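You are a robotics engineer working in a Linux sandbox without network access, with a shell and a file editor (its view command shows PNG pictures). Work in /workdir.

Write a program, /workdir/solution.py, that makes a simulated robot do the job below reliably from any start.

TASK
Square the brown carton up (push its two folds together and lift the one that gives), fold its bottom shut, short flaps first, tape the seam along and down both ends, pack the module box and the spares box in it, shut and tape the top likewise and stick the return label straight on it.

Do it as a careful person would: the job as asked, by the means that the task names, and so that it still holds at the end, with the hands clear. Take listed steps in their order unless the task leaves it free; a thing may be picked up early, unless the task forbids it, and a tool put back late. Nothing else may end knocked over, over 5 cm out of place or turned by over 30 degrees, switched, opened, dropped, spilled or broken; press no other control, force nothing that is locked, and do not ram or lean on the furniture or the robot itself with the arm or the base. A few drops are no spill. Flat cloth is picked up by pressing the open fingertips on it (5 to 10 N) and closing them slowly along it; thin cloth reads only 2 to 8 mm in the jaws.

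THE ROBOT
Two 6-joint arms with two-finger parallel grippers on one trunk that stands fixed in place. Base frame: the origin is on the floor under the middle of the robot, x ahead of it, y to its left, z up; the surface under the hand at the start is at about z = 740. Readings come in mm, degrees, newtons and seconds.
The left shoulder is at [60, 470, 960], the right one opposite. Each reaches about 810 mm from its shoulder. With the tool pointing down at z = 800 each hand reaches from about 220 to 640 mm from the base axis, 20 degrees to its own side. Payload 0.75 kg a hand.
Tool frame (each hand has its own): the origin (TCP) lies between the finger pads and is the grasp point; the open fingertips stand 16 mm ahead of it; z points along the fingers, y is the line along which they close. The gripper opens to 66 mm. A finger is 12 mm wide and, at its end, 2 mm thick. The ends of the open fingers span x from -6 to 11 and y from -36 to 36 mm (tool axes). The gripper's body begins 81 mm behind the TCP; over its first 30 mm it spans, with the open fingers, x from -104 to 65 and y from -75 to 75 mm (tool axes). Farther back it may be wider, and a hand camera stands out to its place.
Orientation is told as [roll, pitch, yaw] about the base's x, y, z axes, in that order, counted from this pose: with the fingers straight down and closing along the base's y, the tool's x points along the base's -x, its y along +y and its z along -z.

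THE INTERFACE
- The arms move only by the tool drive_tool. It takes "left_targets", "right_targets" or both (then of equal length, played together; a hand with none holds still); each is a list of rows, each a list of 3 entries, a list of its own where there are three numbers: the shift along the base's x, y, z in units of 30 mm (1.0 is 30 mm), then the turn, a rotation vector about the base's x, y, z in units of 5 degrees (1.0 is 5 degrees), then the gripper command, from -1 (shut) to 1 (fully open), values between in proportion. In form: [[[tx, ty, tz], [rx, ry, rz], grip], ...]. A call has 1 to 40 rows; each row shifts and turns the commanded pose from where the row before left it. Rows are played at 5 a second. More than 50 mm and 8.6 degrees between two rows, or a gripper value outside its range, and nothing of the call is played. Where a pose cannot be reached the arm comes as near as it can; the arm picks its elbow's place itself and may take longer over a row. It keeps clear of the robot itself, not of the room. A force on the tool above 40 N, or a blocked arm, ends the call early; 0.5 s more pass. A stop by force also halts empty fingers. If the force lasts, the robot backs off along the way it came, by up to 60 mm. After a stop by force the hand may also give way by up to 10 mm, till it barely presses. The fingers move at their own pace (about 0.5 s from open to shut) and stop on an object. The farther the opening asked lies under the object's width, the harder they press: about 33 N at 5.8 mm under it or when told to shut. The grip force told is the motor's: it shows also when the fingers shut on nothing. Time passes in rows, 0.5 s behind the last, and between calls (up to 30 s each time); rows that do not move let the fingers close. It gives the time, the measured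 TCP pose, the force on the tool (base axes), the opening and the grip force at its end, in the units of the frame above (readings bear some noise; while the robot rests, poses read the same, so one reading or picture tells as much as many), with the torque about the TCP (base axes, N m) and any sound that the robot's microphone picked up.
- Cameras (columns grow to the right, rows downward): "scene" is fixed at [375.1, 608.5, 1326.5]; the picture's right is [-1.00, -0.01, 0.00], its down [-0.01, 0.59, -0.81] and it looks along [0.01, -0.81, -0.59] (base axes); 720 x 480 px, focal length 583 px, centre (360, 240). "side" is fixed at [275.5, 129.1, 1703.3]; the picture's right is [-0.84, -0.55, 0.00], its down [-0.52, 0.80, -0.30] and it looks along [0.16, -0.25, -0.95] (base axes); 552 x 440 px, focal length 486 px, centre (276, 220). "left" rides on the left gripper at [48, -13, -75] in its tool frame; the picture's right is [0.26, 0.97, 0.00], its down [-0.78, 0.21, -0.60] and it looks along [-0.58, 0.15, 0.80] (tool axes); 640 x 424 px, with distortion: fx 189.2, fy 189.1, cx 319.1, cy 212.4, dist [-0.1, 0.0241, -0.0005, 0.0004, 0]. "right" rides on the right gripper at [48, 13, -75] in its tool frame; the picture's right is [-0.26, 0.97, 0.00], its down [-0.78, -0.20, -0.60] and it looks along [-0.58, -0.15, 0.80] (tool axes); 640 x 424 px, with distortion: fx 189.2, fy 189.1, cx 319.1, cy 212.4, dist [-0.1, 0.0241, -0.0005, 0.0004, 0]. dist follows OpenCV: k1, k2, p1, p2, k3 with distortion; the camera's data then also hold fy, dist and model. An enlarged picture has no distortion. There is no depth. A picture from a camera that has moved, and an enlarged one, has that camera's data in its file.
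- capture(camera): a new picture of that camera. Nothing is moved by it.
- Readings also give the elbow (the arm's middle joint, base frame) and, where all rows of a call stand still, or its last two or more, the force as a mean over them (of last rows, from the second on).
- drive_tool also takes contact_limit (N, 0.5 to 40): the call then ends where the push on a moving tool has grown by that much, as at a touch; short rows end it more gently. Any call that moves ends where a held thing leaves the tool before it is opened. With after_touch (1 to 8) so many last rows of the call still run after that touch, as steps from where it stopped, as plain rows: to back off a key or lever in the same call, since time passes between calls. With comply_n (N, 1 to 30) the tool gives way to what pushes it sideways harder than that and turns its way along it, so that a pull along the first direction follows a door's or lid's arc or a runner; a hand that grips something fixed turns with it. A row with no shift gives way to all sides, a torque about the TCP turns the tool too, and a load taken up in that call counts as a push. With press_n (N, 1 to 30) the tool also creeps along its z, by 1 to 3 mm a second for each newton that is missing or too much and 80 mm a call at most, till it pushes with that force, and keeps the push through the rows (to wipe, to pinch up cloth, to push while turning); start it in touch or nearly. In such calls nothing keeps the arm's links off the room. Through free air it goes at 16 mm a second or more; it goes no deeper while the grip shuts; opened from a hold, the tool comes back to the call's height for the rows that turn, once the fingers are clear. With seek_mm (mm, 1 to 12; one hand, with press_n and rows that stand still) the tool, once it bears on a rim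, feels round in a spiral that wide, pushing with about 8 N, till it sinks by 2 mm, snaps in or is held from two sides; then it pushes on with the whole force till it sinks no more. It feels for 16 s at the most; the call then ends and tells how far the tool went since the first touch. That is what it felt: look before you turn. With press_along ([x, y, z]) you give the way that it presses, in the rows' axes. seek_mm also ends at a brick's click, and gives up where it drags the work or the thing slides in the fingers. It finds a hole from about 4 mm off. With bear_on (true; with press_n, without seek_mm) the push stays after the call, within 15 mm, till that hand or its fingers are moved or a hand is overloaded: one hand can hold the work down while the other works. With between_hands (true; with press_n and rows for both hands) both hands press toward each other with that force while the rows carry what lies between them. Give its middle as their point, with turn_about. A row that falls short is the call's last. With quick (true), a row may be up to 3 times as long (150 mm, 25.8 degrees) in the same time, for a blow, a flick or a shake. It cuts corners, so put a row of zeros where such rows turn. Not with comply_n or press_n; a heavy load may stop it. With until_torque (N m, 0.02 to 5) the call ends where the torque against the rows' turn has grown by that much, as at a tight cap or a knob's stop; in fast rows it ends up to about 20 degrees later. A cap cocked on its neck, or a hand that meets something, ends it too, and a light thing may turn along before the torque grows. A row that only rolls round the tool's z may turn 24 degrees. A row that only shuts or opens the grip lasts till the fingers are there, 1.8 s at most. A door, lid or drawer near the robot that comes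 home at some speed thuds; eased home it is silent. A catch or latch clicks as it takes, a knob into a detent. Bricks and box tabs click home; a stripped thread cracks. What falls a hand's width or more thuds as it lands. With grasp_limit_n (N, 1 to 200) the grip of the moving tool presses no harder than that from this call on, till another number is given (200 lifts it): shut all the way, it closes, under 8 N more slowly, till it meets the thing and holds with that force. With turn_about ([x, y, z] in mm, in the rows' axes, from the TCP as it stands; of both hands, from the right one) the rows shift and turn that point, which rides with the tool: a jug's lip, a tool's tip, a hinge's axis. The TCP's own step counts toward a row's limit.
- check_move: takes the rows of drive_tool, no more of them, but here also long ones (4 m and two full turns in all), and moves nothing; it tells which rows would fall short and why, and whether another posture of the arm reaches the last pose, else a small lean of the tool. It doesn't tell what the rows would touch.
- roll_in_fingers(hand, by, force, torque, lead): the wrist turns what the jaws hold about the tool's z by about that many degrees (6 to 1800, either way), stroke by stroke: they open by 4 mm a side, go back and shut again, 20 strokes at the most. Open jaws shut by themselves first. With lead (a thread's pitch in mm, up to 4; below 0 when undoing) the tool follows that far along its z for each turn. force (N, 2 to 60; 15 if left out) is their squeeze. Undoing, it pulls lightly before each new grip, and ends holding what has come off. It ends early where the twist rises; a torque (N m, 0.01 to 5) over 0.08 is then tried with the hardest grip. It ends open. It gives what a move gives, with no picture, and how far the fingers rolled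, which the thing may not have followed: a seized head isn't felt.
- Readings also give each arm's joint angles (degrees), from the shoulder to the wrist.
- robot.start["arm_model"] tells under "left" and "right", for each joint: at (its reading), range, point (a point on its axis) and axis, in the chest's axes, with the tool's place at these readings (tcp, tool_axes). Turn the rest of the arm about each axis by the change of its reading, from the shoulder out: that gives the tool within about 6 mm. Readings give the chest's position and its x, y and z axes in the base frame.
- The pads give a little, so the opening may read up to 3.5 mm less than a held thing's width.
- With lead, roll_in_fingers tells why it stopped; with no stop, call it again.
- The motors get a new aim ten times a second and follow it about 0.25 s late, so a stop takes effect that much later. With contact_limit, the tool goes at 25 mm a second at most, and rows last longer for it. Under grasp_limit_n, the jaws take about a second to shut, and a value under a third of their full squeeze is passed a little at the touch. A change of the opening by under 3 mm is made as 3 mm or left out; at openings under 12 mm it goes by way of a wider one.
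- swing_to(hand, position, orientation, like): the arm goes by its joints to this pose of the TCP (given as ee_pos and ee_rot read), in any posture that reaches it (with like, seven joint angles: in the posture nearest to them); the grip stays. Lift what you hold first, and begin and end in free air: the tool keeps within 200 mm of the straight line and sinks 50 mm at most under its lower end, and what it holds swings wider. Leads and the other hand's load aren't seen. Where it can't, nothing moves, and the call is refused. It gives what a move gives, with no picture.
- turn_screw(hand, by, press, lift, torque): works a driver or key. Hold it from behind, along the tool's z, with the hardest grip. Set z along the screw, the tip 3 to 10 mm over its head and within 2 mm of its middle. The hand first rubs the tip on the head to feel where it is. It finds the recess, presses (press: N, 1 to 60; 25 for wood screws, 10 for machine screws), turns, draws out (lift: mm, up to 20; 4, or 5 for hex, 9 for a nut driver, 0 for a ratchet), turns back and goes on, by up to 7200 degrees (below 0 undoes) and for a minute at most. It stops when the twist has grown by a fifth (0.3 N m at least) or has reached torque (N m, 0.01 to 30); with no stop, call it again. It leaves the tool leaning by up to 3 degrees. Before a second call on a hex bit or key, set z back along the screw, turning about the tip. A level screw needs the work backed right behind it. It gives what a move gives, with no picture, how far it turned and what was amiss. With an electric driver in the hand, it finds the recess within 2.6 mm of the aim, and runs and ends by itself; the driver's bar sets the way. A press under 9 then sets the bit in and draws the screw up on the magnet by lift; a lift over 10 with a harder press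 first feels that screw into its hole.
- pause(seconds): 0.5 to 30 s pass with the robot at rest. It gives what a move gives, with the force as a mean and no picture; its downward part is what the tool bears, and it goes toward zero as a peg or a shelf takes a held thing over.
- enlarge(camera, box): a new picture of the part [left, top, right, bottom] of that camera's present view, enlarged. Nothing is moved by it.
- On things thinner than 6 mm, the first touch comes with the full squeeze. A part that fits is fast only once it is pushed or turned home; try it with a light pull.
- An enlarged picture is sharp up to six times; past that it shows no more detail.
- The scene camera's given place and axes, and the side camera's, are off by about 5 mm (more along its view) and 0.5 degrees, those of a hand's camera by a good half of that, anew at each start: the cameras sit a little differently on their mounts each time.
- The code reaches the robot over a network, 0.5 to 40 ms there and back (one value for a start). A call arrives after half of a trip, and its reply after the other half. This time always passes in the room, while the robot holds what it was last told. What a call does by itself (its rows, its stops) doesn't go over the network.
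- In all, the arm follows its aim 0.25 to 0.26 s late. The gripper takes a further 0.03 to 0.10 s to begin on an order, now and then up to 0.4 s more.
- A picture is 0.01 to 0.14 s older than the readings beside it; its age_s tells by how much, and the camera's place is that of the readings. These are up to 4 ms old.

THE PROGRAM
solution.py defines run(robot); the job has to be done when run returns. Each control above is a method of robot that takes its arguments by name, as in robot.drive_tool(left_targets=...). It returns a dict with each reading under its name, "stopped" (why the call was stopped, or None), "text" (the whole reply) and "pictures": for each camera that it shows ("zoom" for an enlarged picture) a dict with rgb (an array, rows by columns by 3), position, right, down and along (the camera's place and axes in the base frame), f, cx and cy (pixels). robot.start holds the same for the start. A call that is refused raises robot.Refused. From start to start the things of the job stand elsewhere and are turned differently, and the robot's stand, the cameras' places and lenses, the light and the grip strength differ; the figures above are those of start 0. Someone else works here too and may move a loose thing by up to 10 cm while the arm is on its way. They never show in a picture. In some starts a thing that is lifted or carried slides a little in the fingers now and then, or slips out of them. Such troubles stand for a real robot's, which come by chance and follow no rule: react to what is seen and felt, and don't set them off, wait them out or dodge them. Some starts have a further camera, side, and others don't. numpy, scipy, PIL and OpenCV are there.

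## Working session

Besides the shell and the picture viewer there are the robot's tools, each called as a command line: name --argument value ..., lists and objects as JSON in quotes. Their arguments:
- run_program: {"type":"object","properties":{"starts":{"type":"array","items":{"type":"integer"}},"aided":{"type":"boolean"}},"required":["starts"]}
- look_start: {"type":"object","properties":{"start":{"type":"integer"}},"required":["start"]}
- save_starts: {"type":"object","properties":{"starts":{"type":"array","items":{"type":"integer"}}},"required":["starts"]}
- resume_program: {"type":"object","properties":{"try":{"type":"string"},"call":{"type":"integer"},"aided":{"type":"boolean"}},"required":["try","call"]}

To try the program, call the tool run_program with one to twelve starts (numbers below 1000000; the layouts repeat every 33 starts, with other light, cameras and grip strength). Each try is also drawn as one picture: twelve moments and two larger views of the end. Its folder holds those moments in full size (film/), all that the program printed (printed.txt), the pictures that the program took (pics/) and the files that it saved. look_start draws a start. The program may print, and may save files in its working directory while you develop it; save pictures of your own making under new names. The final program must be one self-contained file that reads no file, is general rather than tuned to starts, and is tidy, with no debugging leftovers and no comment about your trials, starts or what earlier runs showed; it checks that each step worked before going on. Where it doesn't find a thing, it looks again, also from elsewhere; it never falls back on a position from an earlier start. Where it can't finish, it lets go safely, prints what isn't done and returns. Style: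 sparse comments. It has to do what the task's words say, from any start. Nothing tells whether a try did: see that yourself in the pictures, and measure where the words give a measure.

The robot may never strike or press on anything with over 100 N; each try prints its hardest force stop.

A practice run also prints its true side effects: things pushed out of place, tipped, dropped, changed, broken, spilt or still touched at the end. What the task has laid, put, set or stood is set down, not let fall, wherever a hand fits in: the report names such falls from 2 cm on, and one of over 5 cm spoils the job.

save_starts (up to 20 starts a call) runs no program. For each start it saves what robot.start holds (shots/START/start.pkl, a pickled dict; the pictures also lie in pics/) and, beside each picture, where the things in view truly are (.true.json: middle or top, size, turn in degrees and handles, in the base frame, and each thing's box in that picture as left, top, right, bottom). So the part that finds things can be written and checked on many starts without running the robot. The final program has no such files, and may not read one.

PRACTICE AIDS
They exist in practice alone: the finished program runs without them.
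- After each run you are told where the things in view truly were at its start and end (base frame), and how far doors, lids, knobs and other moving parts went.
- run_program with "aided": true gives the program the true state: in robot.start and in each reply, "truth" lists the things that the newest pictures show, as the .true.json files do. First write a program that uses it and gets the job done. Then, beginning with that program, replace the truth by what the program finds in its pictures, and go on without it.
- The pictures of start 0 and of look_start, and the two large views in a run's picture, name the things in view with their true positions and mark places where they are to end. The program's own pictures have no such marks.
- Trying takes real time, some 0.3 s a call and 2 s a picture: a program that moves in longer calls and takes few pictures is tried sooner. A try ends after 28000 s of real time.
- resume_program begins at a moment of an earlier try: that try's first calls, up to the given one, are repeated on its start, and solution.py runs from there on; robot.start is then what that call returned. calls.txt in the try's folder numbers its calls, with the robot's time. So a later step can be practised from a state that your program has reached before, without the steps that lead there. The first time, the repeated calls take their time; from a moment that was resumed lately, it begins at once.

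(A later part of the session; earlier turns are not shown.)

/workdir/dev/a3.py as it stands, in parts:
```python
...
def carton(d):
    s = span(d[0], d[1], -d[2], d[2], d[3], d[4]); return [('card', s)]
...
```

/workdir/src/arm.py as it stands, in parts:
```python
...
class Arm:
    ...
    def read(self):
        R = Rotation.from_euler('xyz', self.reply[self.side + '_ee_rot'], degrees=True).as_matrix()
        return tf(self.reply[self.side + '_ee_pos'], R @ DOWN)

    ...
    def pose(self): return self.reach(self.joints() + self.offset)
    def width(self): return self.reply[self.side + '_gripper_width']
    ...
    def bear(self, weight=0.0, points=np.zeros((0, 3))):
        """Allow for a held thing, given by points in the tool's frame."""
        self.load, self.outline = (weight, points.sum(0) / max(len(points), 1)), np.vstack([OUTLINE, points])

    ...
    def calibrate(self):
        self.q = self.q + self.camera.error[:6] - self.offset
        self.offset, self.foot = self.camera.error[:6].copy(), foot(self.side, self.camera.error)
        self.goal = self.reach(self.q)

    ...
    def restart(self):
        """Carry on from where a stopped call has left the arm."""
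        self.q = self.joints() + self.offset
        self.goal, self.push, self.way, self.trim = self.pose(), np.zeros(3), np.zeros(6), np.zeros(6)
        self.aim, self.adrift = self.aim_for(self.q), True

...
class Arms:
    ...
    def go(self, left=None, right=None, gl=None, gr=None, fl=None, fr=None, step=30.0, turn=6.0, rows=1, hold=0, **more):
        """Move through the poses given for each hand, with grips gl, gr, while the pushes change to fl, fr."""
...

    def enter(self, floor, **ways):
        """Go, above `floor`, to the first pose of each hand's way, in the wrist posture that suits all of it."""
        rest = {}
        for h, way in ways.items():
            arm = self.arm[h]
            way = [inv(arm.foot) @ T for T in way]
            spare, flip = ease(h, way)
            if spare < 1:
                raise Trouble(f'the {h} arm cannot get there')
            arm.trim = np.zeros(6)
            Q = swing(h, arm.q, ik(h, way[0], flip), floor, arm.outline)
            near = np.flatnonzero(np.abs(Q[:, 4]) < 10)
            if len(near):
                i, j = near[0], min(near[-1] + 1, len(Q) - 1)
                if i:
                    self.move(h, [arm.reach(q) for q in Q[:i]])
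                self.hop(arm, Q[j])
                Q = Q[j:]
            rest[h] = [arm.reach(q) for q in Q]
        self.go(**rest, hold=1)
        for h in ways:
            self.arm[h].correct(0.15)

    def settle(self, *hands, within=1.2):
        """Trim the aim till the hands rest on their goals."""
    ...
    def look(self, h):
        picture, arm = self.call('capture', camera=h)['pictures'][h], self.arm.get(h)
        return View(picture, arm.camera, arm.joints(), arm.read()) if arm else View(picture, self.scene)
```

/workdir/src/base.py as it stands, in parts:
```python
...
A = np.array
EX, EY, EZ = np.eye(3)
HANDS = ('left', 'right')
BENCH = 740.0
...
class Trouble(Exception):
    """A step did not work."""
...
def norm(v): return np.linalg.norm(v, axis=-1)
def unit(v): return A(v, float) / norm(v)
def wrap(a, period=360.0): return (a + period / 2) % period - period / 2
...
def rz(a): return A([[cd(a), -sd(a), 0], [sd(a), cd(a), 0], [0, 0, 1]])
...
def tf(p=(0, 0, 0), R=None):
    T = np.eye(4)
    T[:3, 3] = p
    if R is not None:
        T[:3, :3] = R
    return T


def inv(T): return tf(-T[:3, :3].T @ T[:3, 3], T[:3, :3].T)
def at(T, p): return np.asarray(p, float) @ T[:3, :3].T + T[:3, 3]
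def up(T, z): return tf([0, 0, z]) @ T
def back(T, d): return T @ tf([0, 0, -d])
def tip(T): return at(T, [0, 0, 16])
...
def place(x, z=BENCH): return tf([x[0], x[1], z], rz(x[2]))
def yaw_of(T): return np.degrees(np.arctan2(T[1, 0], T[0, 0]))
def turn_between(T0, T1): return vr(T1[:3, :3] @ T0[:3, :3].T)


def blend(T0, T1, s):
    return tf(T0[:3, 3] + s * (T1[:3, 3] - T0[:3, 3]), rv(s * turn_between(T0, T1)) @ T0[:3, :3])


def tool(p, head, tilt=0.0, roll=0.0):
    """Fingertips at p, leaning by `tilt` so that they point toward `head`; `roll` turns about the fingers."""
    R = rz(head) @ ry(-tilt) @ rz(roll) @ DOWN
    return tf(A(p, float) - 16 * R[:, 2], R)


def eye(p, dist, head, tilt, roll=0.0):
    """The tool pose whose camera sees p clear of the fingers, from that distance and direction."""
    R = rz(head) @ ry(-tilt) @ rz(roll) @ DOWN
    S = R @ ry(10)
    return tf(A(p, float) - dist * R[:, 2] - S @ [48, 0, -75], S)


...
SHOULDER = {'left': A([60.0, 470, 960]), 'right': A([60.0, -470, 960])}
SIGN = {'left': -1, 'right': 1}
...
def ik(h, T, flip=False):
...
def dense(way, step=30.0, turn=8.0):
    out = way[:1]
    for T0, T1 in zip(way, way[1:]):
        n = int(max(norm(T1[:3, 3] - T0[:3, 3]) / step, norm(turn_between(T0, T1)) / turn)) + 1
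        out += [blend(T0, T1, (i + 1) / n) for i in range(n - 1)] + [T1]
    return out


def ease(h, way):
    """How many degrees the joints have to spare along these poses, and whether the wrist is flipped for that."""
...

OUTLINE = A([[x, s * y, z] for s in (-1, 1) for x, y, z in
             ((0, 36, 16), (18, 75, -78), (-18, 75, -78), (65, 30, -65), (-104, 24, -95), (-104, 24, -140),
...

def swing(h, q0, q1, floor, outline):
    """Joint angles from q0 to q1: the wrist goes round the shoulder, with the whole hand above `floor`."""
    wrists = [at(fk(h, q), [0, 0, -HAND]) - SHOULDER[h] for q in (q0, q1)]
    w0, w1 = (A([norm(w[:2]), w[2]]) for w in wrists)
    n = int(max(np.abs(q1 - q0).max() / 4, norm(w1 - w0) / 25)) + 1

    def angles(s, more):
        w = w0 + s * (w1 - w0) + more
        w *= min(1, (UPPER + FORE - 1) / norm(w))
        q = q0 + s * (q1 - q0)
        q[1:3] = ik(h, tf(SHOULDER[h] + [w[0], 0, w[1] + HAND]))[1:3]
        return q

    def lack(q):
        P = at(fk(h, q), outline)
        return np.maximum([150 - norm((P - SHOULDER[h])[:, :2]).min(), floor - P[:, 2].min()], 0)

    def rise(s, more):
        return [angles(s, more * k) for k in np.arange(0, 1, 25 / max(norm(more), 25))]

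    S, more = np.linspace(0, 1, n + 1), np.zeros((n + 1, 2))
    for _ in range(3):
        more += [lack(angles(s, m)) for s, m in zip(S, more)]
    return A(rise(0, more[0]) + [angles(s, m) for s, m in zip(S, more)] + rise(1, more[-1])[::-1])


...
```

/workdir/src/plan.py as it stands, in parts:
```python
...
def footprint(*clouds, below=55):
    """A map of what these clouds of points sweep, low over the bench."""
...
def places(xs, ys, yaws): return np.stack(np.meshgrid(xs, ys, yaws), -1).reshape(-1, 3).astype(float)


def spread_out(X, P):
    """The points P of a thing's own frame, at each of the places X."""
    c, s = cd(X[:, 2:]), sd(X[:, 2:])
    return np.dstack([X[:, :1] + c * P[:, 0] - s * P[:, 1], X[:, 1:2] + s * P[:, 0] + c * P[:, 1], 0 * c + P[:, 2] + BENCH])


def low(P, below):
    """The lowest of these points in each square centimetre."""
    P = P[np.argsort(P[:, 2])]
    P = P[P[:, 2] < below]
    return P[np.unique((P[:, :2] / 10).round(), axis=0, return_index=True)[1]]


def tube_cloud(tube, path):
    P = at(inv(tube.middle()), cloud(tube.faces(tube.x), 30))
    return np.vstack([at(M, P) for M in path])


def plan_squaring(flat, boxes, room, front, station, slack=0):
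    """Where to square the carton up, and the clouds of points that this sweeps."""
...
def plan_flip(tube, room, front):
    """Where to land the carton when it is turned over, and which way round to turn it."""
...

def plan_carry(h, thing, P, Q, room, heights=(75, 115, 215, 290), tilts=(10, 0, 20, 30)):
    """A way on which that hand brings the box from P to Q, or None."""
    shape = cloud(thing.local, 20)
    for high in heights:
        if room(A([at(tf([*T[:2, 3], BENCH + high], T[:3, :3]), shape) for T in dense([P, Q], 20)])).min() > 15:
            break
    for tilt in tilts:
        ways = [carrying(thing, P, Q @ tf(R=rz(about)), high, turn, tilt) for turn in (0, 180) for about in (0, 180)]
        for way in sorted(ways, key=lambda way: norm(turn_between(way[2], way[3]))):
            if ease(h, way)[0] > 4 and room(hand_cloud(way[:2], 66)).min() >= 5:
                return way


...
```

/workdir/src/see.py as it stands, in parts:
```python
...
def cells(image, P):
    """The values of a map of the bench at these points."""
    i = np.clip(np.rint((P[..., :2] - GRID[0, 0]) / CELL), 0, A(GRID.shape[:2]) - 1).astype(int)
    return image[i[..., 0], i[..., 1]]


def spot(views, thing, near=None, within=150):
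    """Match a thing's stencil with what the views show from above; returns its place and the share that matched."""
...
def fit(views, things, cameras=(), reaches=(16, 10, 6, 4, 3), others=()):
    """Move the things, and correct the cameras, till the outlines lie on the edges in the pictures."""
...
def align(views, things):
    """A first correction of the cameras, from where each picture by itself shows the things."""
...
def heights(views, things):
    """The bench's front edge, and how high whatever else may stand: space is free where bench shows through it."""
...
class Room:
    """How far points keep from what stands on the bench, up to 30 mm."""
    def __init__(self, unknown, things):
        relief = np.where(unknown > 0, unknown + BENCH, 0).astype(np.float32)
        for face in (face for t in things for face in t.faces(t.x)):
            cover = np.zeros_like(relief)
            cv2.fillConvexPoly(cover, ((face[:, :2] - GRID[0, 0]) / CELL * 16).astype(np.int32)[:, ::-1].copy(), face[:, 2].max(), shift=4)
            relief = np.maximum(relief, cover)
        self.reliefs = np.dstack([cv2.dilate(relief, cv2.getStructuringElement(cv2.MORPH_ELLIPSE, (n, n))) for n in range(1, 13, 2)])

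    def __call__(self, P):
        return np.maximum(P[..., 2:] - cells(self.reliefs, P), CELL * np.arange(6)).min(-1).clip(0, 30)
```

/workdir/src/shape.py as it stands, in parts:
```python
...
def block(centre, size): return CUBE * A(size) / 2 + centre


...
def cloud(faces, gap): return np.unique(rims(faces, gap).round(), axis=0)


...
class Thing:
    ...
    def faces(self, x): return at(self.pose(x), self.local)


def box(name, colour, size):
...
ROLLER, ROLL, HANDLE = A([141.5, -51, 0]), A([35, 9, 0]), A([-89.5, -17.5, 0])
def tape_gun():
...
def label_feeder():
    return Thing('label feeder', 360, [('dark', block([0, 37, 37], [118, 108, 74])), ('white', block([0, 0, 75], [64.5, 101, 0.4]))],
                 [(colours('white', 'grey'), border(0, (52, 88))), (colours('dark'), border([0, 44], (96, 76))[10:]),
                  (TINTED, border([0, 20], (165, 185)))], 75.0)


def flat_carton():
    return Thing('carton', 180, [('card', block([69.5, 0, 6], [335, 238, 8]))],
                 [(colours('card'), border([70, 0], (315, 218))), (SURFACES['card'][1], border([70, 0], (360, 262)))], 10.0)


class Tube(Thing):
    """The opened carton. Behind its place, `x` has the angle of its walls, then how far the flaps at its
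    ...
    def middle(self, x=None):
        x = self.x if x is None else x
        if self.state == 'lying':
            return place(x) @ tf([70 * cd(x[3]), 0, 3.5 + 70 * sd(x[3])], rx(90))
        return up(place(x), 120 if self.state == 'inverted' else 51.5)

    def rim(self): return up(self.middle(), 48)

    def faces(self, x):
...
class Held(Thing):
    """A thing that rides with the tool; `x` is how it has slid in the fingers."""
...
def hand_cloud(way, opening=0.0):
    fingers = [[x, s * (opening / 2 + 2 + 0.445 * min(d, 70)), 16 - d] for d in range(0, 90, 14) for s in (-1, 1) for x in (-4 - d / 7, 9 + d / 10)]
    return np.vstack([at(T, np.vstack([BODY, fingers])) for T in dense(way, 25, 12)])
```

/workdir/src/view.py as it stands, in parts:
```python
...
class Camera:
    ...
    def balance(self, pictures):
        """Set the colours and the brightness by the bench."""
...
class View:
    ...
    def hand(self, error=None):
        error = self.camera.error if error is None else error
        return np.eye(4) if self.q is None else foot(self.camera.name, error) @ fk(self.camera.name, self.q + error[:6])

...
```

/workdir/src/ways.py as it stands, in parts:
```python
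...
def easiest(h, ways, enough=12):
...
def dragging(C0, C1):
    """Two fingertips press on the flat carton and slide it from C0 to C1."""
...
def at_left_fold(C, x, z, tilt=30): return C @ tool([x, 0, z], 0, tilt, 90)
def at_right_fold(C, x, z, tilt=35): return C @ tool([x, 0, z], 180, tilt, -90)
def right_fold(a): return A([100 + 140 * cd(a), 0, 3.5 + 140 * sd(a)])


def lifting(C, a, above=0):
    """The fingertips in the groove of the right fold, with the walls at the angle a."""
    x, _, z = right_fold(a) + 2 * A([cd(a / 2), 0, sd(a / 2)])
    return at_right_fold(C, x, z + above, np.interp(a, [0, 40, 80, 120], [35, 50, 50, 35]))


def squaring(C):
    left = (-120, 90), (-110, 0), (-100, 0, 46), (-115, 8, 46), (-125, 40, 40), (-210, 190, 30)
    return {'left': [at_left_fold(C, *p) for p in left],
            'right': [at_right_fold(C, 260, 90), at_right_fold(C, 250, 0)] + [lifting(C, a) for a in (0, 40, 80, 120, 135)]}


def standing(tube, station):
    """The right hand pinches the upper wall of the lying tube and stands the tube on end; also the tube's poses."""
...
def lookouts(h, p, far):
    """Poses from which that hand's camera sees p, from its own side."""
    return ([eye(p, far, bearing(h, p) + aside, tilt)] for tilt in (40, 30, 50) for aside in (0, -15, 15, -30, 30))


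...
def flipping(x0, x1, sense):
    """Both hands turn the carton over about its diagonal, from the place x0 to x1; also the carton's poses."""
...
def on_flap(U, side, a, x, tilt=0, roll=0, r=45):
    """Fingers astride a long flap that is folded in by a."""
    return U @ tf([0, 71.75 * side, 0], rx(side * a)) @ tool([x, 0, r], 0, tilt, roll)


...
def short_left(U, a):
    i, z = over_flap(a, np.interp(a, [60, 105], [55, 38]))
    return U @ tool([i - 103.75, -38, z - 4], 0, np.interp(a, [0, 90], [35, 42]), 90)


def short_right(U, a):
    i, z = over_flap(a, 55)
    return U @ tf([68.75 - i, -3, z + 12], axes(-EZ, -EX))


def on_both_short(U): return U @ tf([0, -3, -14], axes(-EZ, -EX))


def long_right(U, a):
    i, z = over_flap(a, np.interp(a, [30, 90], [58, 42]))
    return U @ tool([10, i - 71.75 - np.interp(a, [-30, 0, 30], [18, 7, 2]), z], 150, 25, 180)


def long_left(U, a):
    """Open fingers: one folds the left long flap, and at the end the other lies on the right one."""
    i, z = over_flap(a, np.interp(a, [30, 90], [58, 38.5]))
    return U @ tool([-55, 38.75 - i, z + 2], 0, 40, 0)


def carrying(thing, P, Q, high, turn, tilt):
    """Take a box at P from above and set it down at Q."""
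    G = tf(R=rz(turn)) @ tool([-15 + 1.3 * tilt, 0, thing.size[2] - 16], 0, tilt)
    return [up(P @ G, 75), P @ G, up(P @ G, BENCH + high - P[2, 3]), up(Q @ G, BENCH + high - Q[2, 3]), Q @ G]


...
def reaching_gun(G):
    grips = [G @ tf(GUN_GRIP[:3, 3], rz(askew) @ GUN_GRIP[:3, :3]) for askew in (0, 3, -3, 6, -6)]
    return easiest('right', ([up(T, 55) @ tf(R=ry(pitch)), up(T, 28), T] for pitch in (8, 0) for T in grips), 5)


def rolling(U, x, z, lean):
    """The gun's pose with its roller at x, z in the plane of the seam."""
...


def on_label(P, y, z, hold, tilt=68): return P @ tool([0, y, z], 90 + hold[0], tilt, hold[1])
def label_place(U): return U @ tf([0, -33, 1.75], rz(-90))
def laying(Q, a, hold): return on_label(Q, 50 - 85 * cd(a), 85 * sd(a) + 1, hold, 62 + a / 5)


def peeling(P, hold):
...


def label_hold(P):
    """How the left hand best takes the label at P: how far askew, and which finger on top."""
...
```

```bash
cd /workdir/src; python3 - <<'E'
def sub(f, a, b):
    s = open(f).read(); assert s.count(a) == 1, (f, a, s.count(a)); open(f, 'w').write(s.replace(a, b))
s = open('base.py').read()
i, j = s.index('OUTLINE = A('), s.index('def swing')
s = s[:i] + s[j:]
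s = s.replace('''the wrist goes round the shoulder, with the whole hand above `floor`."""''', '''the wrist goes round the shoulder, with the hand's outline above floor(points)."""''')
s = s.replace("floor - P[:, 2].min()], 0)", "(floor(P) - P[:, 2]).max()], 0)")
s = s.replace('''        more += [lack(angles(s, m)) for s, m in zip(S, more)]
''', '''        more += [lack(angles(s, m)) for s, m in zip(S, more)]
    more = (more - 25 * np.abs(np.arange(n + 1) - np.arange(n + 1)[:, None])[..., None]).max(1)
''')
open('base.py', 'w').write(s)
s = open('shape.py').read()
s += '''

OUTLINE = hand_cloud([np.eye(4)], 66)
'''
open('shape.py', 'w').write(s)
sub('see.py', '''    def __call__(self, P):''', '''        self.wide = cv2.dilate(relief, cv2.getStructuringElement(cv2.MORPH_ELLIPSE, (17, 17))).clip(BENCH + 35)

    def floor(self, P): return cells(self.wide, P) + 20

    def __call__(self, P):''')
sub('see.py', "for n in range(1, 13, 2)])\n\n", "for n in range(1, 13, 2)])\n")
sub('arm.py', '''    def enter(self, floor, **ways):
        """Go, above `floor`, to the first pose of each hand's way, in the wrist posture that suits all of it."""
''', '''    def enter(self, floor=None, **ways):
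        """Go over all things, or above `floor`, to the start of each hand's way, in the wrist posture that suits all of it."""
        under = self.room().floor if floor is None else lambda P: floor
''')
sub('arm.py', "ik(h, way[0], flip), floor, arm.outline)", "ik(h, way[0], flip), under, arm.outline)")
E
cat > know.py <<'E'

# ---------------------------------------------------------------- keeping track of things

SURVEY = [(((400, 220), 400, -10, 10, 0), ((380, -200), 400, 20, 10, 0)),
          (((400, 120), 400, -40, 25, 80), ((400, -170), 400, 80, 30, 50)),
          (((420, 100), 400, -10, 30, -70), ((400, -170), 380, 100, 35, -70)),
          (((400, -80), 400, -90, 30, -90), ((460, -480), 360, 0, 8, 0)),
          (((400, -120), 400, -80, 35, 0), ((450, -450), 380, -10, 25, 90)),
          (((400, -80), 380, -100, 40, 110), ((400, -300), 400, 100, 30, 150)),
          (((350, 20), 330, -50, 5, 90), ((400, -350), 380, 60, 35, 0))]


class Watcher(Arms):
    def __init__(self, robot):
        super().__init__(robot)
        self.carton, self.gun, self.feeder = flat_carton(), tape_gun(), label_feeder()
        self.boxes = [box('module box', 'pink', (160, 52, 30)), box('spares box', 'green', (95, 50, 32))]
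        self.away = []

    def things(self, *without):
        return [t for t in (self.carton, *self.boxes, self.gun, self.feeder) if t not in [*without, *self.away]]

    def room(self, *without): return Room(self.unknown, self.things(*without))
    def looks(self): return [self.look(camera) for camera in (*HANDS, 'scene')]

    def tour(self, floor=None, higher=0):
        views = []
        for i, pair in enumerate(SURVEY):
            self.enter(floor, **{h: [eye([*p, BENCH + higher], *r)] for h, (p, *r) in zip(HANDS, pair)})
            views += self.looks() if i in (1, 3) else [self.look(h) for h in HANDS]
        return views

    def survey(self):
        """Find all things, and from them what is amiss in the arms and cameras."""
        cameras, things = [self.left.camera, self.right.camera, self.scene], self.things()
        for higher in (0, 50):
            views = self.tour(920, higher)
            for camera in cameras:
                camera.balance([v.rgb for v in views if v.camera is camera])
            align(views, things[:4])
            for thing in things:
                thing.x, thing.match = spot(views, thing)
            if min(t.match for t in things) > 0.35:
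                fit(views, things, cameras)
                if min(t.match for t in things) > 0.5:
                    break
        else:
            raise Trouble(f'the {min(things, key=lambda t: t.match).name} is not to be seen')
        for arm in self.arm.values():
            arm.calibrate()
        self.front, self.unknown = heights(views, things)
        self.station = A([np.clip(self.front + 170, 380, 430), -178, -46])

    def locate(self, thing, views, within=130):
        """Fit the thing to these views, from its last place and else from where it is spotted; tells if it was seen."""
        old, results = thing.x, []
        for afresh in (False, True):
            if afresh:
                x, share = spot(views, thing, old, within)
                if share < 0.35:
                    break
                thing.x = np.r_[x[:2], old[2] + wrap(x[2] - old[2], thing.period), old[3:]]
            fit(views, [thing], others=self.things(thing))
            results.append((thing.support * thing.match, thing.match, thing.x))
            if thing.match > 0.8:
                break
        _, thing.match, x = max(results, key=lambda r: r[0])
        thing.x = x if thing.match > 0.5 else old
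        return thing.match > 0.5

    def stand_by(self, thing, *hands):
        p = thing.faces(thing.x).mean((0, 1))
        self.enter(**{h: easiest(h, lookouts(h, p, 330)) for h in hands})

    def find(self, thing):
        self.stand_by(thing, *HANDS)
        if not self.locate(thing, self.looks()) and not self.locate(thing, self.tour(higher=70), 999):
            raise Trouble(f'the {thing.name} is not to be seen')

    def approach(self, thing, plan):
        """Go to the start of the ways that plan() gives, and from there plan again with a new look at the thing."""
        ways = plan()
        for _ in range(4):
            self.enter(**ways)
            if not self.locate(thing, self.looks()):
                self.find(thing)
            ways = plan()
            if all(norm(way[0][:3, 3] - self.arm[h].goal[:3, 3]) < 25 and norm(turn_between(way[0], self.arm[h].goal)) < 14
                   for h, way in ways.items()):
                self.enter(0, **ways)
                return ways
        raise Trouble(f'the {thing.name} does not stay in one place')

    def in_hand(self, h, thing, grip, *cameras):
        """The thing's pose in the tool's frame, from the expected one."""
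        views = [self.look(camera) for camera in (h, *cameras)]
        held = Held(thing, views[0].hand(), grip)
        fit(views, [held], others=self.things())
        return inv(held.hand) @ held.pose() if held.match > 0.5 else grip
E
cat > job.py <<'E'

# ---------------------------------------------------------------- the job

SLACK = np.zeros(3)


def part(ways, i, j=None): return {h: way[i:j] for h, way in ways.items()}
def other(h): return HANDS[h == 'left']


class Job(Watcher):
    def carry(self, thing, plan, destination=None):
        """Bring a box where plan() says; it gives the hand, its way and the box's pose at the end."""
        def ways():
            nonlocal h, Q
            h, way, Q = plan()
            return {h: way}

        h, _, Q = plan()
        self.move(h, grip=1)
        self.stand_by(thing, other(h))
        way = self.approach(thing, ways)[h]
        arm, grip = self.arm[h], inv(way[1]) @ thing.pose()
        self.move(h, up(way[1], 28))
        self.settle(h)
        self.move(h, way[1], step=10, hold=1)
        self.move(h, grip=-1, rows=6, grasp_limit_n=18)
        if abs(arm.width() - thing.size[1] + 1) > 4:
            raise Trouble(f'the {thing.name} is not between the fingers')
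        arm.bear(1.5, at(grip, cloud(thing.local, 40)))
        self.away.append(thing)
        try:
            self.move(h, way[2:4], step=20, hold=1)
            Q = destination(Q) if destination else Q
            grip = self.in_hand(h, thing, grip, other(h))
            T = Q @ inv(grip)
            self.move(h, up(T, max(way[3][2, 3] - T[2, 3], 30)))
            self.settle(h)
            self.move(h, up(T, 18), step=20)
            arm.bear()
            self.move(h, up(T, -1), step=5, hold=1)
        finally:
            arm.bear()
            self.away.remove(thing)
        thing.x = A([*Q[:2, 3], yaw_of(Q)])
        self.move(h, grip=1, rows=3, grasp_limit_n=200)
        self.move(h, up(T, max(way[3][2, 3] - T[2, 3], 70)), step=20)

    def park(self, thing, keep_out, wanted=None):
        h, Q = plan_parking(thing, self.room(thing), keep_out, self.front, wanted)

        def plan():
            result = plan_carry(h, thing, Q, self.room(thing))
            if not result:
                raise Trouble(f'the {thing.name} is out of reach')
            return h, *result

        self.carry(thing, plan)
        self.find(thing)

    def clear_away(self, clouds, later=()):
        """Set the boxes aside that lie in the way of these clouds of points."""
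        zone = Room(footprint(*clouds), [])
        for thing in self.boxes:
            if thing not in self.away and zone(at(thing.pose(), cloud(thing.local, 10))).min() < 12:
                self.park(thing, footprint(*clouds, *later))

    def drag(self, x):
        self.go(gl=-1, gr=-1)
        ways = self.approach(self.carton, lambda: dragging(self.carton.pose(), place(x)))
        self.go(**{h: up(way[1], 14) for h, way in ways.items()})
        self.go(**part(ways, 1, 2), step=6)
        self.go(fl=-7 * EZ, fr=-7 * EZ, rows=2)
        self.go(**part(ways, 2, -1), step=12, hold=1)
        self.go(**part(ways, -1), fl=SLACK, fr=SLACK)
        self.carton.x = x
        self.find(self.carton)

    def make_room(self):
        for slack in (0, 2, 4, 6, 8):
            room = self.room(self.carton, *self.boxes)
            plan = plan_squaring(self.carton, self.boxes, room, self.front, self.station, slack)
            if plan:
                x, clouds = plan
                there, tube = (x == self.carton.x).all(), Tube('inverted', self.station, 90, [90] * 4)
                self.clear_away(clouds, flip_clouds(tube, *plan_flip(tube, room, self.front)))
                if there:
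                    return
                self.drag(x)
        raise Trouble('there is no room to square the carton up')

    def square_up(self):
        self.make_room()
        flat, planned = self.carton, self.carton.x
        self.go(gl=-1, gr=-1)
        for force in (12, 20, 28):
            self.approach(flat, lambda: squaring(flat.pose()))
            if norm(flat.x - planned) > 25:
                raise Trouble('the carton has moved')
            if self.open_folds(force):
                return self.stand_by(self.carton, 'left')
        raise Trouble('the folds do not give')

    def open_folds(self, force):
        flat, C = self.carton, self.carton.pose()
        ex = C[:3, 0]

        def toward(a, f): return f * C[:3, :3] @ unit([-100, 0, 3.5] - right_fold(a))

        self.go(left=at_left_fold(C, -110, 28), right=at_right_fold(C, 256, 22))
        self.settle(*HANDS)
        self.go(left=at_left_fold(C, -109, -2), right=at_right_fold(C, 252, -4), step=4, hold=1)
        self.go(fl=-8 * EZ, fr=-3 * EZ, rows=3, hold=1)
        D = up(C, tip(self.right.pose())[2] - BENCH - 0.5)
        self.go(right=at_right_fold(D, 249, 9), fr=SLACK, step=4, hold=1)
        self.go(right=at_right_fold(D, 244, 8.5), step=4, hold=1)
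        self.settle('right', within=0.8)
        self.go(right=at_right_fold(D, 236, 8.5), step=4, hold=1)
        self.go(fl=6 * ex - 8 * EZ, fr=-6 * ex, rows=5, hold=1)
        self.go(right=at_right_fold(D, 233, 26), step=4, hold=1)
        self.go(fl=0.7 * force * ex - 8 * EZ, fr=-force * ex, rows=force // 3, hold=2)
        self.go(right=[lifting(D, a, 6) for a in (15, 20)], fr=toward(20, 8), fl=5 * ex - 8 * EZ, step=8)
        self.go(right=[lifting(D, a, 3) for a in range(25, 61, 5)], fr=toward(60, 3), fl=2 * ex - 6 * EZ, step=10, hold=1)
        self.carton = Tube('lying', flat.x, 60)
        if not self.locate(self.carton, self.looks()) or self.carton.x[3] < 40:
            self.carton = flat
            self.go(left=at_left_fold(C, -120, 90), right=at_right_fold(C, 250, 140), fl=SLACK, fr=SLACK)
            return False
        self.go(right=[lifting(D, a) for a in range(65, 91, 5)], fr=toward(90, 3), step=10, hold=1,
                left=[at_left_fold(C, -109, -2, tilt) for tilt in np.linspace(30, 46, 6)])
        self.go(fr=-10 * EZ, rows=3, hold=1)
        self.go(left=squaring(C)['left'][3:], fl=SLACK)
        # folded card springs back, so the walls are taken well past square
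        self.go(right=[lifting(D, a) for a in range(95, 116, 5)], fr=-5 * EZ, step=10)
        self.go(right=[lifting(D, a) for a in range(120, 136, 5)], fr=-3 * EZ, step=8, hold=1)
        self.go(right=[lifting(D, a, 2) for a in range(130, 49, -5)], fr=SLACK, step=12)
        self.go(right=[tf(30 * ex + z * EZ) @ self.right.goal for z in (30, 90)])
        self.carton.x[3] = 80
        return True

    def stand(self):
        tube, arm = self.carton, self.right
        self.find(tube)
        self.clear_away([tube_cloud(tube, standing(tube, self.station)[1])])
        self.go(gr=1)
        way = self.approach(tube, lambda: {'right': standing(tube, self.station)[0]})['right']
        self.go(right=way[1], step=15)
        self.settle('right')
        self.go(right=way[2:4], step=12, hold=1)
        self.go(gr=-1, rows=4)
        if not 1 < arm.width() < 6:
            raise Trouble("the carton's wall is not between the fingers")
        arm.bear(1.1, at(inv(way[3]), [tube.middle()[:3, 3]]))
        self.go(right=way[4:-2], step=15, hold=1)
        arm.bear()
        self.go(right=way[-2], step=5, hold=1)
        self.go(gr=-0.3, rows=4)
        self.go(right=way[-1], step=15)
        self.carton = Tube('inverted', self.station, tube.x[3])
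        self.find(self.carton)

    def shut(self):
        """Fold the short flaps, then the long ones; the left hand stays on those."""
        tube = self.carton

        def measure():
            self.locate(tube, self.looks())
            return tube.rim()

        def ways():
            U = tube.rim()
            return {'left': [up(short_left(U, -15), 70), short_left(U, -15), short_left(U, 105)],
                    'right': [up(short_right(U, -12), 50), short_right(U, -12), on_both_short(U)]}

        self.go(gl=-1, gr=1)
        self.go(**part(self.approach(tube, ways), 1, 2))
        U = tube.rim()
        ex = U[:3, 0]
        self.go(left=short_left(U, 0), right=short_right(U, 0), step=8)
        self.go(left=short_left(U, 15), right=short_right(U, 15), fl=4 * ex, fr=-4 * ex, step=5)
        self.go(left=[short_left(U, a) for a in range(30, 106, 15)], right=[short_right(U, a) for a in np.linspace(30, 108, 6)],
                fl=-5 * EZ, fr=-4 * EZ, step=10)
        self.go(right=on_both_short(U), step=6, hold=1)
        self.go(left=[short_left(U, 60), up(short_left(U, 0), 45)], fl=SLACK, fr=-7 * EZ, hold=1)
        tube.x[[3, 5, 7]] = 88, 100, 100
        U = measure()

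        def pinch(a): return on_flap(U, 1, a, -78, 45)

        a = tube.x[6]
        self.enter(U[2, 3] + 20, left=[up(back(pinch(a), 60), 10), pinch(a), pinch(25), pinch(50)])
        self.go(gl=0.1, rows=2)
        self.go(left=pinch(a), step=15, hold=1)
        self.go(gl=-1, rows=4)
        if not 1 < self.left.width() < 6:
            raise Trouble('the long flap is not between the fingers')
        self.go(left=[pinch(b) for b in np.linspace(a, 50, 12)], fl=-7 * EZ, hold=1)
        self.go(right=up(self.right.goal, 110), fr=SLACK, step=15)
        self.go(gr=-1)
        a, tube.x[5:] = tube.x[4], (80, 50, 80)
        self.enter(U[2, 3] + 82, right=[up(long_right(U, a - 15), 50), long_right(U, a - 15), long_right(U, 90)])
        U = measure()
        a, ey = tube.x[4], U[:3, 1]
        self.go(right=long_right(U, a - 15))
        self.go(right=long_right(U, a), step=8)
        self.go(right=[long_right(U, b) for b in np.linspace(min(a, 0) + 15, 15, 3)], fl=-4 * ey - 7 * EZ, fr=5 * ey, step=6)
        self.go(right=[long_right(U, b) for b in range(30, 91, 10)], left=[pinch(b) for b in (50, 48, 42, 36, 30, 25, 25)],
                fl=SLACK, fr=-10 * EZ, step=8, hold=1)
        self.go(gl=1, rows=3)
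        self.go(left=long_left(U, 20))
        self.go(left=[long_left(U, b) for b in range(30, 91, 10)], fl=-14 * EZ, step=8, hold=1)
        self.go(right=up(self.right.goal, 100), fr=SLACK)
        tube.x[3:] = 90
        self.stand_by(tube, 'right')
        measure()
        if min(tube.x[[4, 6]]) < 75:
            raise Trouble('a long flap stands open')

    def take_gun(self):
        gun = self.gun
        self.go(gr=0.5)
        way = self.approach(gun, lambda: {'right': reaching_gun(gun.pose())})['right']
        self.go(right=way[1])
        self.settle('right')
        self.go(right=way[2], step=10, hold=1)
        self.go(gr=-1, hold=4)
        if abs(self.right.width() - 21) > 5:
            raise Trouble('the tape gun is not between the fingers')
        self.away.append(gun)
        self.right.bear(4.5, at(inv(GUN_GRIP), cloud(gun.local, 40)))
        self.go(right=way[1::-1], step=12, hold=2)

    def put_gun(self):
        way = reaching_gun(self.gun.pose())
        self.enter(right=way)
        self.go(right=way[1], step=15)
        self.right.bear()
        self.right.point = A([0, 0, 16.0])
        self.go(right=up(way[2], 1), step=5, hold=1)
        self.go(gr=0.5, rows=4)
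        self.away.remove(self.gun)
        self.go(right=way[1::-1], step=15)

    def tape(self):
        tube = self.carton
        self.take_gun()
        U = tube.rim()
        grip = self.in_hand('right', self.gun, inv(GUN_GRIP))

        def T(*p): return rolling(U, *p) @ inv(grip)
        def aside(z): return U @ tool([-70, 55, z], -50, 45)

        self.enter(right=[T(150, 0, 25)] + [T(*p) for p in TAPE_PASS])
        grip = self.in_hand('right', self.gun, grip, 'left', 'scene')
        ex, self.right.point = U[:3, 0], at(grip, ROLLER + [0, 0, 29])
        self.go(right=T(132, -45, 35))
        self.settle('right')
        self.go(right=T(115.5, -45, 35), step=5)
        self.go(fr=-6 * ex, fl=4 * ex - 14 * EZ, rows=4, hold=1)
        self.go(right=T(115.5, -2, 35), step=6)
        self.go(right=T(112, 22, 33), fr=-4 * ex, fl=-14 * EZ, step=4)
        self.go(right=T(75, 20, 25), fr=-2 * ex, step=6)
        self.go(right=T(65, 15.5, 20), fr=-2 * ex - 5 * EZ, rows=3)
        self.go(right=T(25, 15.5, 10), step=8, hold=1)
        self.go(left=up(self.left.goal, 30), fl=SLACK, step=10)
        self.go(left=aside(35), gl=0)
        self.go(left=aside(3.5), step=8)
        self.go(fl=-16 * EZ, rows=3, hold=1)
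        self.go(right=[T(-50, 15.5, -20), T(-85, 15.5, -45)], step=8, hold=1)
        self.go(right=[T(-112, 15, -50), T(-124, 3, -55), T(-124, -20, -58)], fr=SLACK, fl=-3 * ex - 16 * EZ, step=5, hold=1)
        self.go(right=T(-115.5, -20, -58), fr=6 * ex, rows=4, hold=1)
        self.go(right=T(-115.5, -60, -58), step=4, hold=1)
        self.go(right=T(-115.5, -60, -30), turn=3, hold=1)
        self.go(right=T(-140, -60, -35), fr=SLACK, fl=-10 * EZ, step=8)
        self.go(right=[T(-140, 50, -25), T(0, 70, 0)])
        self.put_gun()
        self.go(left=up(self.left.goal, 15), fl=SLACK, step=5)
        self.go(left=up(self.left.goal, 45), gl=1)

    def seal(self):
        self.shut()
        self.tape()
        self.carton = Tube(self.carton.state, self.carton.x, 90, [90] * 4, taped=True)
        self.find(self.carton)

    def turn_over(self):
        tube = self.carton
        x, sense = plan_flip(tube, self.room(tube, *self.boxes), self.front)
        self.clear_away(flip_clouds(tube, x, sense))
        self.go(gl=0.21, gr=0.21)
        ways = self.approach(tube, lambda: flipping(tube.x, x, sense)[0])
        path = flipping(tube.x, x, sense)[1]

        def squeeze(i, force=7): return {'f' + h[0]: -SIGN[h] * force * path[i][:3, :3] @ DIAGONAL for h in HANDS}

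        self.go(**part(ways, 1, 2))
        self.settle(*HANDS)
        self.go(**part(ways, 2, 3), step=6)
        self.go(**squeeze(0), rows=4, hold=1)
        self.go(**part(ways, 3, 5), step=15)
        self.go(**part(ways, 5, 14), **squeeze(11))
        self.go(**part(ways, 14, -3), **squeeze(-1), hold=1)
        self.go(**part(ways, -3, -2), step=6, hold=1)
        self.carton = Tube('upright', x)
        for move in (dict(squeeze(0, 0), rows=3), dict(part(ways, -2, -1), step=10), part(ways, -2)):
            try:
                self.go(**move)
            except Dropped:
                pass
        self.find(self.carton)

    def slide(self):
        """Draw the carton to the station by its right long flap, and bend both long flaps outward."""
        tube, V = self.carton, Tube('upright', self.station).rim()

        def right():
            path = [up(blend(tube.rim(), V, s), 4) for s in np.linspace(0, 1, 7)]
            poses = [on_flap(U, -1, tube.x[4], 10, -15) for U in [tube.rim(), *path]] + [on_flap(V, -1, a, 10, -15) for a in bends]
            return {'right': easiest('right', ([T @ tf(R=rz(roll)) for T in [back(poses[0], 60), *poses]] for roll in (0, 180)))}

        bends = range(0, -61, -10)
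        self.go(gl=0.2, gr=0.2)
        way = self.approach(tube, right)['right']
        self.go(right=way[1], step=15, hold=1)
        self.go(gr=-1, rows=4)
        if not 1 < self.right.width() < 6:
            raise Trouble('the long flap is not between the fingers')
        self.go(right=way[2:10], step=20, hold=1)
        tube.x[:3] = self.station

        def left():
            poses = [on_flap(tube.rim(), 1, a, -50, 35, r=52) for a in bends]
            return {'left': [back(poses[0], 60), *poses]}

        ways = {'right': way[8:], **self.approach(tube, left)}
        self.go(left=ways['left'][1], step=15, hold=1)
        self.go(gl=-1, rows=4)
        if not 1 < self.left.width() < 6:
            raise Trouble('the long flap is not between the fingers')
        self.go(**part(ways, 2), hold=1)
        self.go(**{h: way[-2:3:-1] for h, way in ways.items()})
        self.go(gl=0.3, gr=0.3, rows=3)
        self.go(**{h: back(arm.goal, 60) for h, arm in self.arm.items()})
        tube.x[[4, 6]] = -27
        self.find(tube)

    def pack(self, thing):
        tube = self.carton
        below = 7 + sum(t.size[2] for t in self.boxes if t in self.away)

        def plan(P=None): return plan_carry('right', thing, up(tube.pose(), below), self.room(thing), P)

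        def checked():
            result = plan()
            if not result:
                raise Trouble(f'the {thing.name} is out of reach')
            return 'right', *result

        def destination(Q):
            old = tube.pose()
            self.locate(tube, self.looks())
            return tube.pose() @ inv(old) @ Q

        self.find(thing)
        if not plan():
            self.park(thing, 0 * self.unknown, plan)
        self.carry(thing, checked, destination)
        self.away.append(thing)

    def label(self):
        tube, feeder = self.carton, self.feeder
        self.find(feeder)
        hold = label_hold(up(feeder.pose(), 75))
        self.go(gl=-0.2)
        way = self.approach(feeder, lambda: {'left': peeling(up(feeder.pose(), 75), hold)})['left']
        self.go(left=way[1])
        self.settle('left')
        self.go(left=way[2], step=8, hold=1)
        self.go(gl=-1, rows=4)
        self.go(left=way[3], step=4, hold=1)
        self.go(left=way[4], step=6, hold=1)
        self.go(left=way[5], step=15, hold=1)
        self.stand_by(tube, 'right')

        def lay():
            Q = label_place(tube.rim())
            return {'left': [up(laying(Q, 32, hold), 50), *(laying(Q, a, hold) for a in (30, 25, 20, 15, 10, 6))]}

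        self.left.bear(0, A([[0, 0, 105.0]]))
        way = self.approach(tube, lay)['left']
        self.left.bear()
        Q = label_place(tube.rim())

        def over(y, z): return Q @ tool([0, y, z], -90, 25)

        def pat(y):
            self.go(right=over(y, 15), fr=SLACK, step=15)
            self.go(right=over(y, 3), step=6)
            self.go(fr=-6 * EZ, rows=2, hold=1)

        def lift(): self.go(right=up(self.right.goal, 12), fr=SLACK)

        self.go(left=up(way[1], 14))
        self.settle('left')
        self.go(left=way[1:], step=4, hold=1)
        self.go(gr=0.1)
        self.enter(right=[over(40, 60), over(-40, 0)])
        pat(40)
        lift()
        pat(15)
        self.go(left=on_label(Q, -35, 14, hold, 62), gl=-0.6, rows=4)
        self.go(left=on_label(Q, -70, 14, hold, 62), step=5, hold=1)
        self.go(left=on_label(Q, -120, 80, hold, 62))
        for y in (-10, -30, -44):
            lift()
            pat(y)
        self.go(right=over(-44, 90), fr=SLACK)
        self.find(tube)

    def let_go(self):
        for arm in self.arm.values():
            arm.restart()

    def steps(self):
        return [('finding the things', self.survey), ('squaring the carton up', self.square_up), ('standing it on end', self.stand),
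                ('shutting and taping its bottom', self.seal), ('turning it over', self.turn_over), ('spreading its flaps', self.slide),
                *((f'packing the {thing.name}', lambda thing=thing: self.pack(thing)) for thing in self.boxes),
                ('shutting and taping its top', self.seal), ('labelling it', self.label)]


def run(robot):
    job = Job(robot)
    steps = job.steps()
    for i, (what, step) in enumerate(steps):
        for _ in range(3):
            try:
                step()
                break
            except Trouble as why:
                print(f'Trouble with {what}: {why}')
                job.let_go()
        else:
            print('Not done:', ', '.join(what for what, _ in steps[i:]))
            return
E
python3 - <<'E'
s = open('/workdir/src/plan.py').read()
i = s.index('def plan_carry')
s = s[:i] + '''def flip_clouds(tube, x, sense):
    ways, path = flipping(tube.x, x, sense)
    shape = at(inv(up(tube.pose(), 97)), cloud(tube.faces(tube.x), 30))
    landed = Tube('upright', x)
    return [np.vstack([at(M, shape) for M in path] + [cloud(landed.faces(landed.x), 30)])] + [hand_cloud(way, 40) for way in ways.values()]


def plan_carry(h, thing, Q, room, P=None):
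    """A way on which that hand brings the box from P to Q, and its pose there; or None."""
    P, shape = thing.pose() if P is None else P, cloud(thing.local, 20)
    for high in (75, 115, 205, 290):
        if room(A([at(tf([*T[:2, 3], BENCH + high], T[:3, :3]), shape) for T in dense([P, Q], 20)])).min() > 15:
            break
    ends = sorted((Q @ tf(R=rz(about)) for about in (0, 180)), key=lambda T: norm(turn_between(P, T)))
    for tilt in (0, 10, 20, 30):
        for end in ends:
            for turn in (0, 180):
                way = carrying(thing, P, end, high, turn, tilt)
                if ease(h, way)[0] > 4 and room(hand_cloud(way[:2], 66)).min() >= 5:
                    return way, end


def plan_parking(thing, room, keep_out, front, wanted=None):
    """A hand and a free place for the box; `wanted` is a further test of that place."""
    shape = np.vstack([cloud(thing.local, 15), cloud(block([0, 0, 20], [30, 90, 10]), 15)])
    X = places(np.arange(front + 30, 600, 15), np.arange(-120, 451, 15), np.arange(0, 180, 22.5))
    P = spread_out(X, low(shape, 50))
    clear = np.minimum(room(P).min(1), Room(keep_out, [])(P).min(1))
    on_bench = spread_out(X, thing.local.reshape(-1, 3))[..., 0].min(1) > front - 10
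    far = norm(X[:, :2] - SHOULDER['right'][:2])
    cost = (far.clip(540) if wanted else 0.3 * norm(X[:, :2] - thing.x[:2]) + 100 * (far > 575)) - 4 * clear
    order = np.argsort(cost)
    for x in X[order[((clear >= 15) & on_bench & (norm(X[:, :2] - SHOULDER['left'][:2]) < 660))[order]]][:150]:
        for h in HANDS:
            found = plan_carry(h, thing, place(x), room)
            if found and room(hand_cloud(found[0][3:], 66)).min() >= 10 and (not wanted or wanted(place(x))):
                return h, place(x)
    raise Trouble(f'there is no place for the {thing.name}')
'''
open('/workdir/src/plan.py', 'w').write(s)
E
```

```text
(no output)
```

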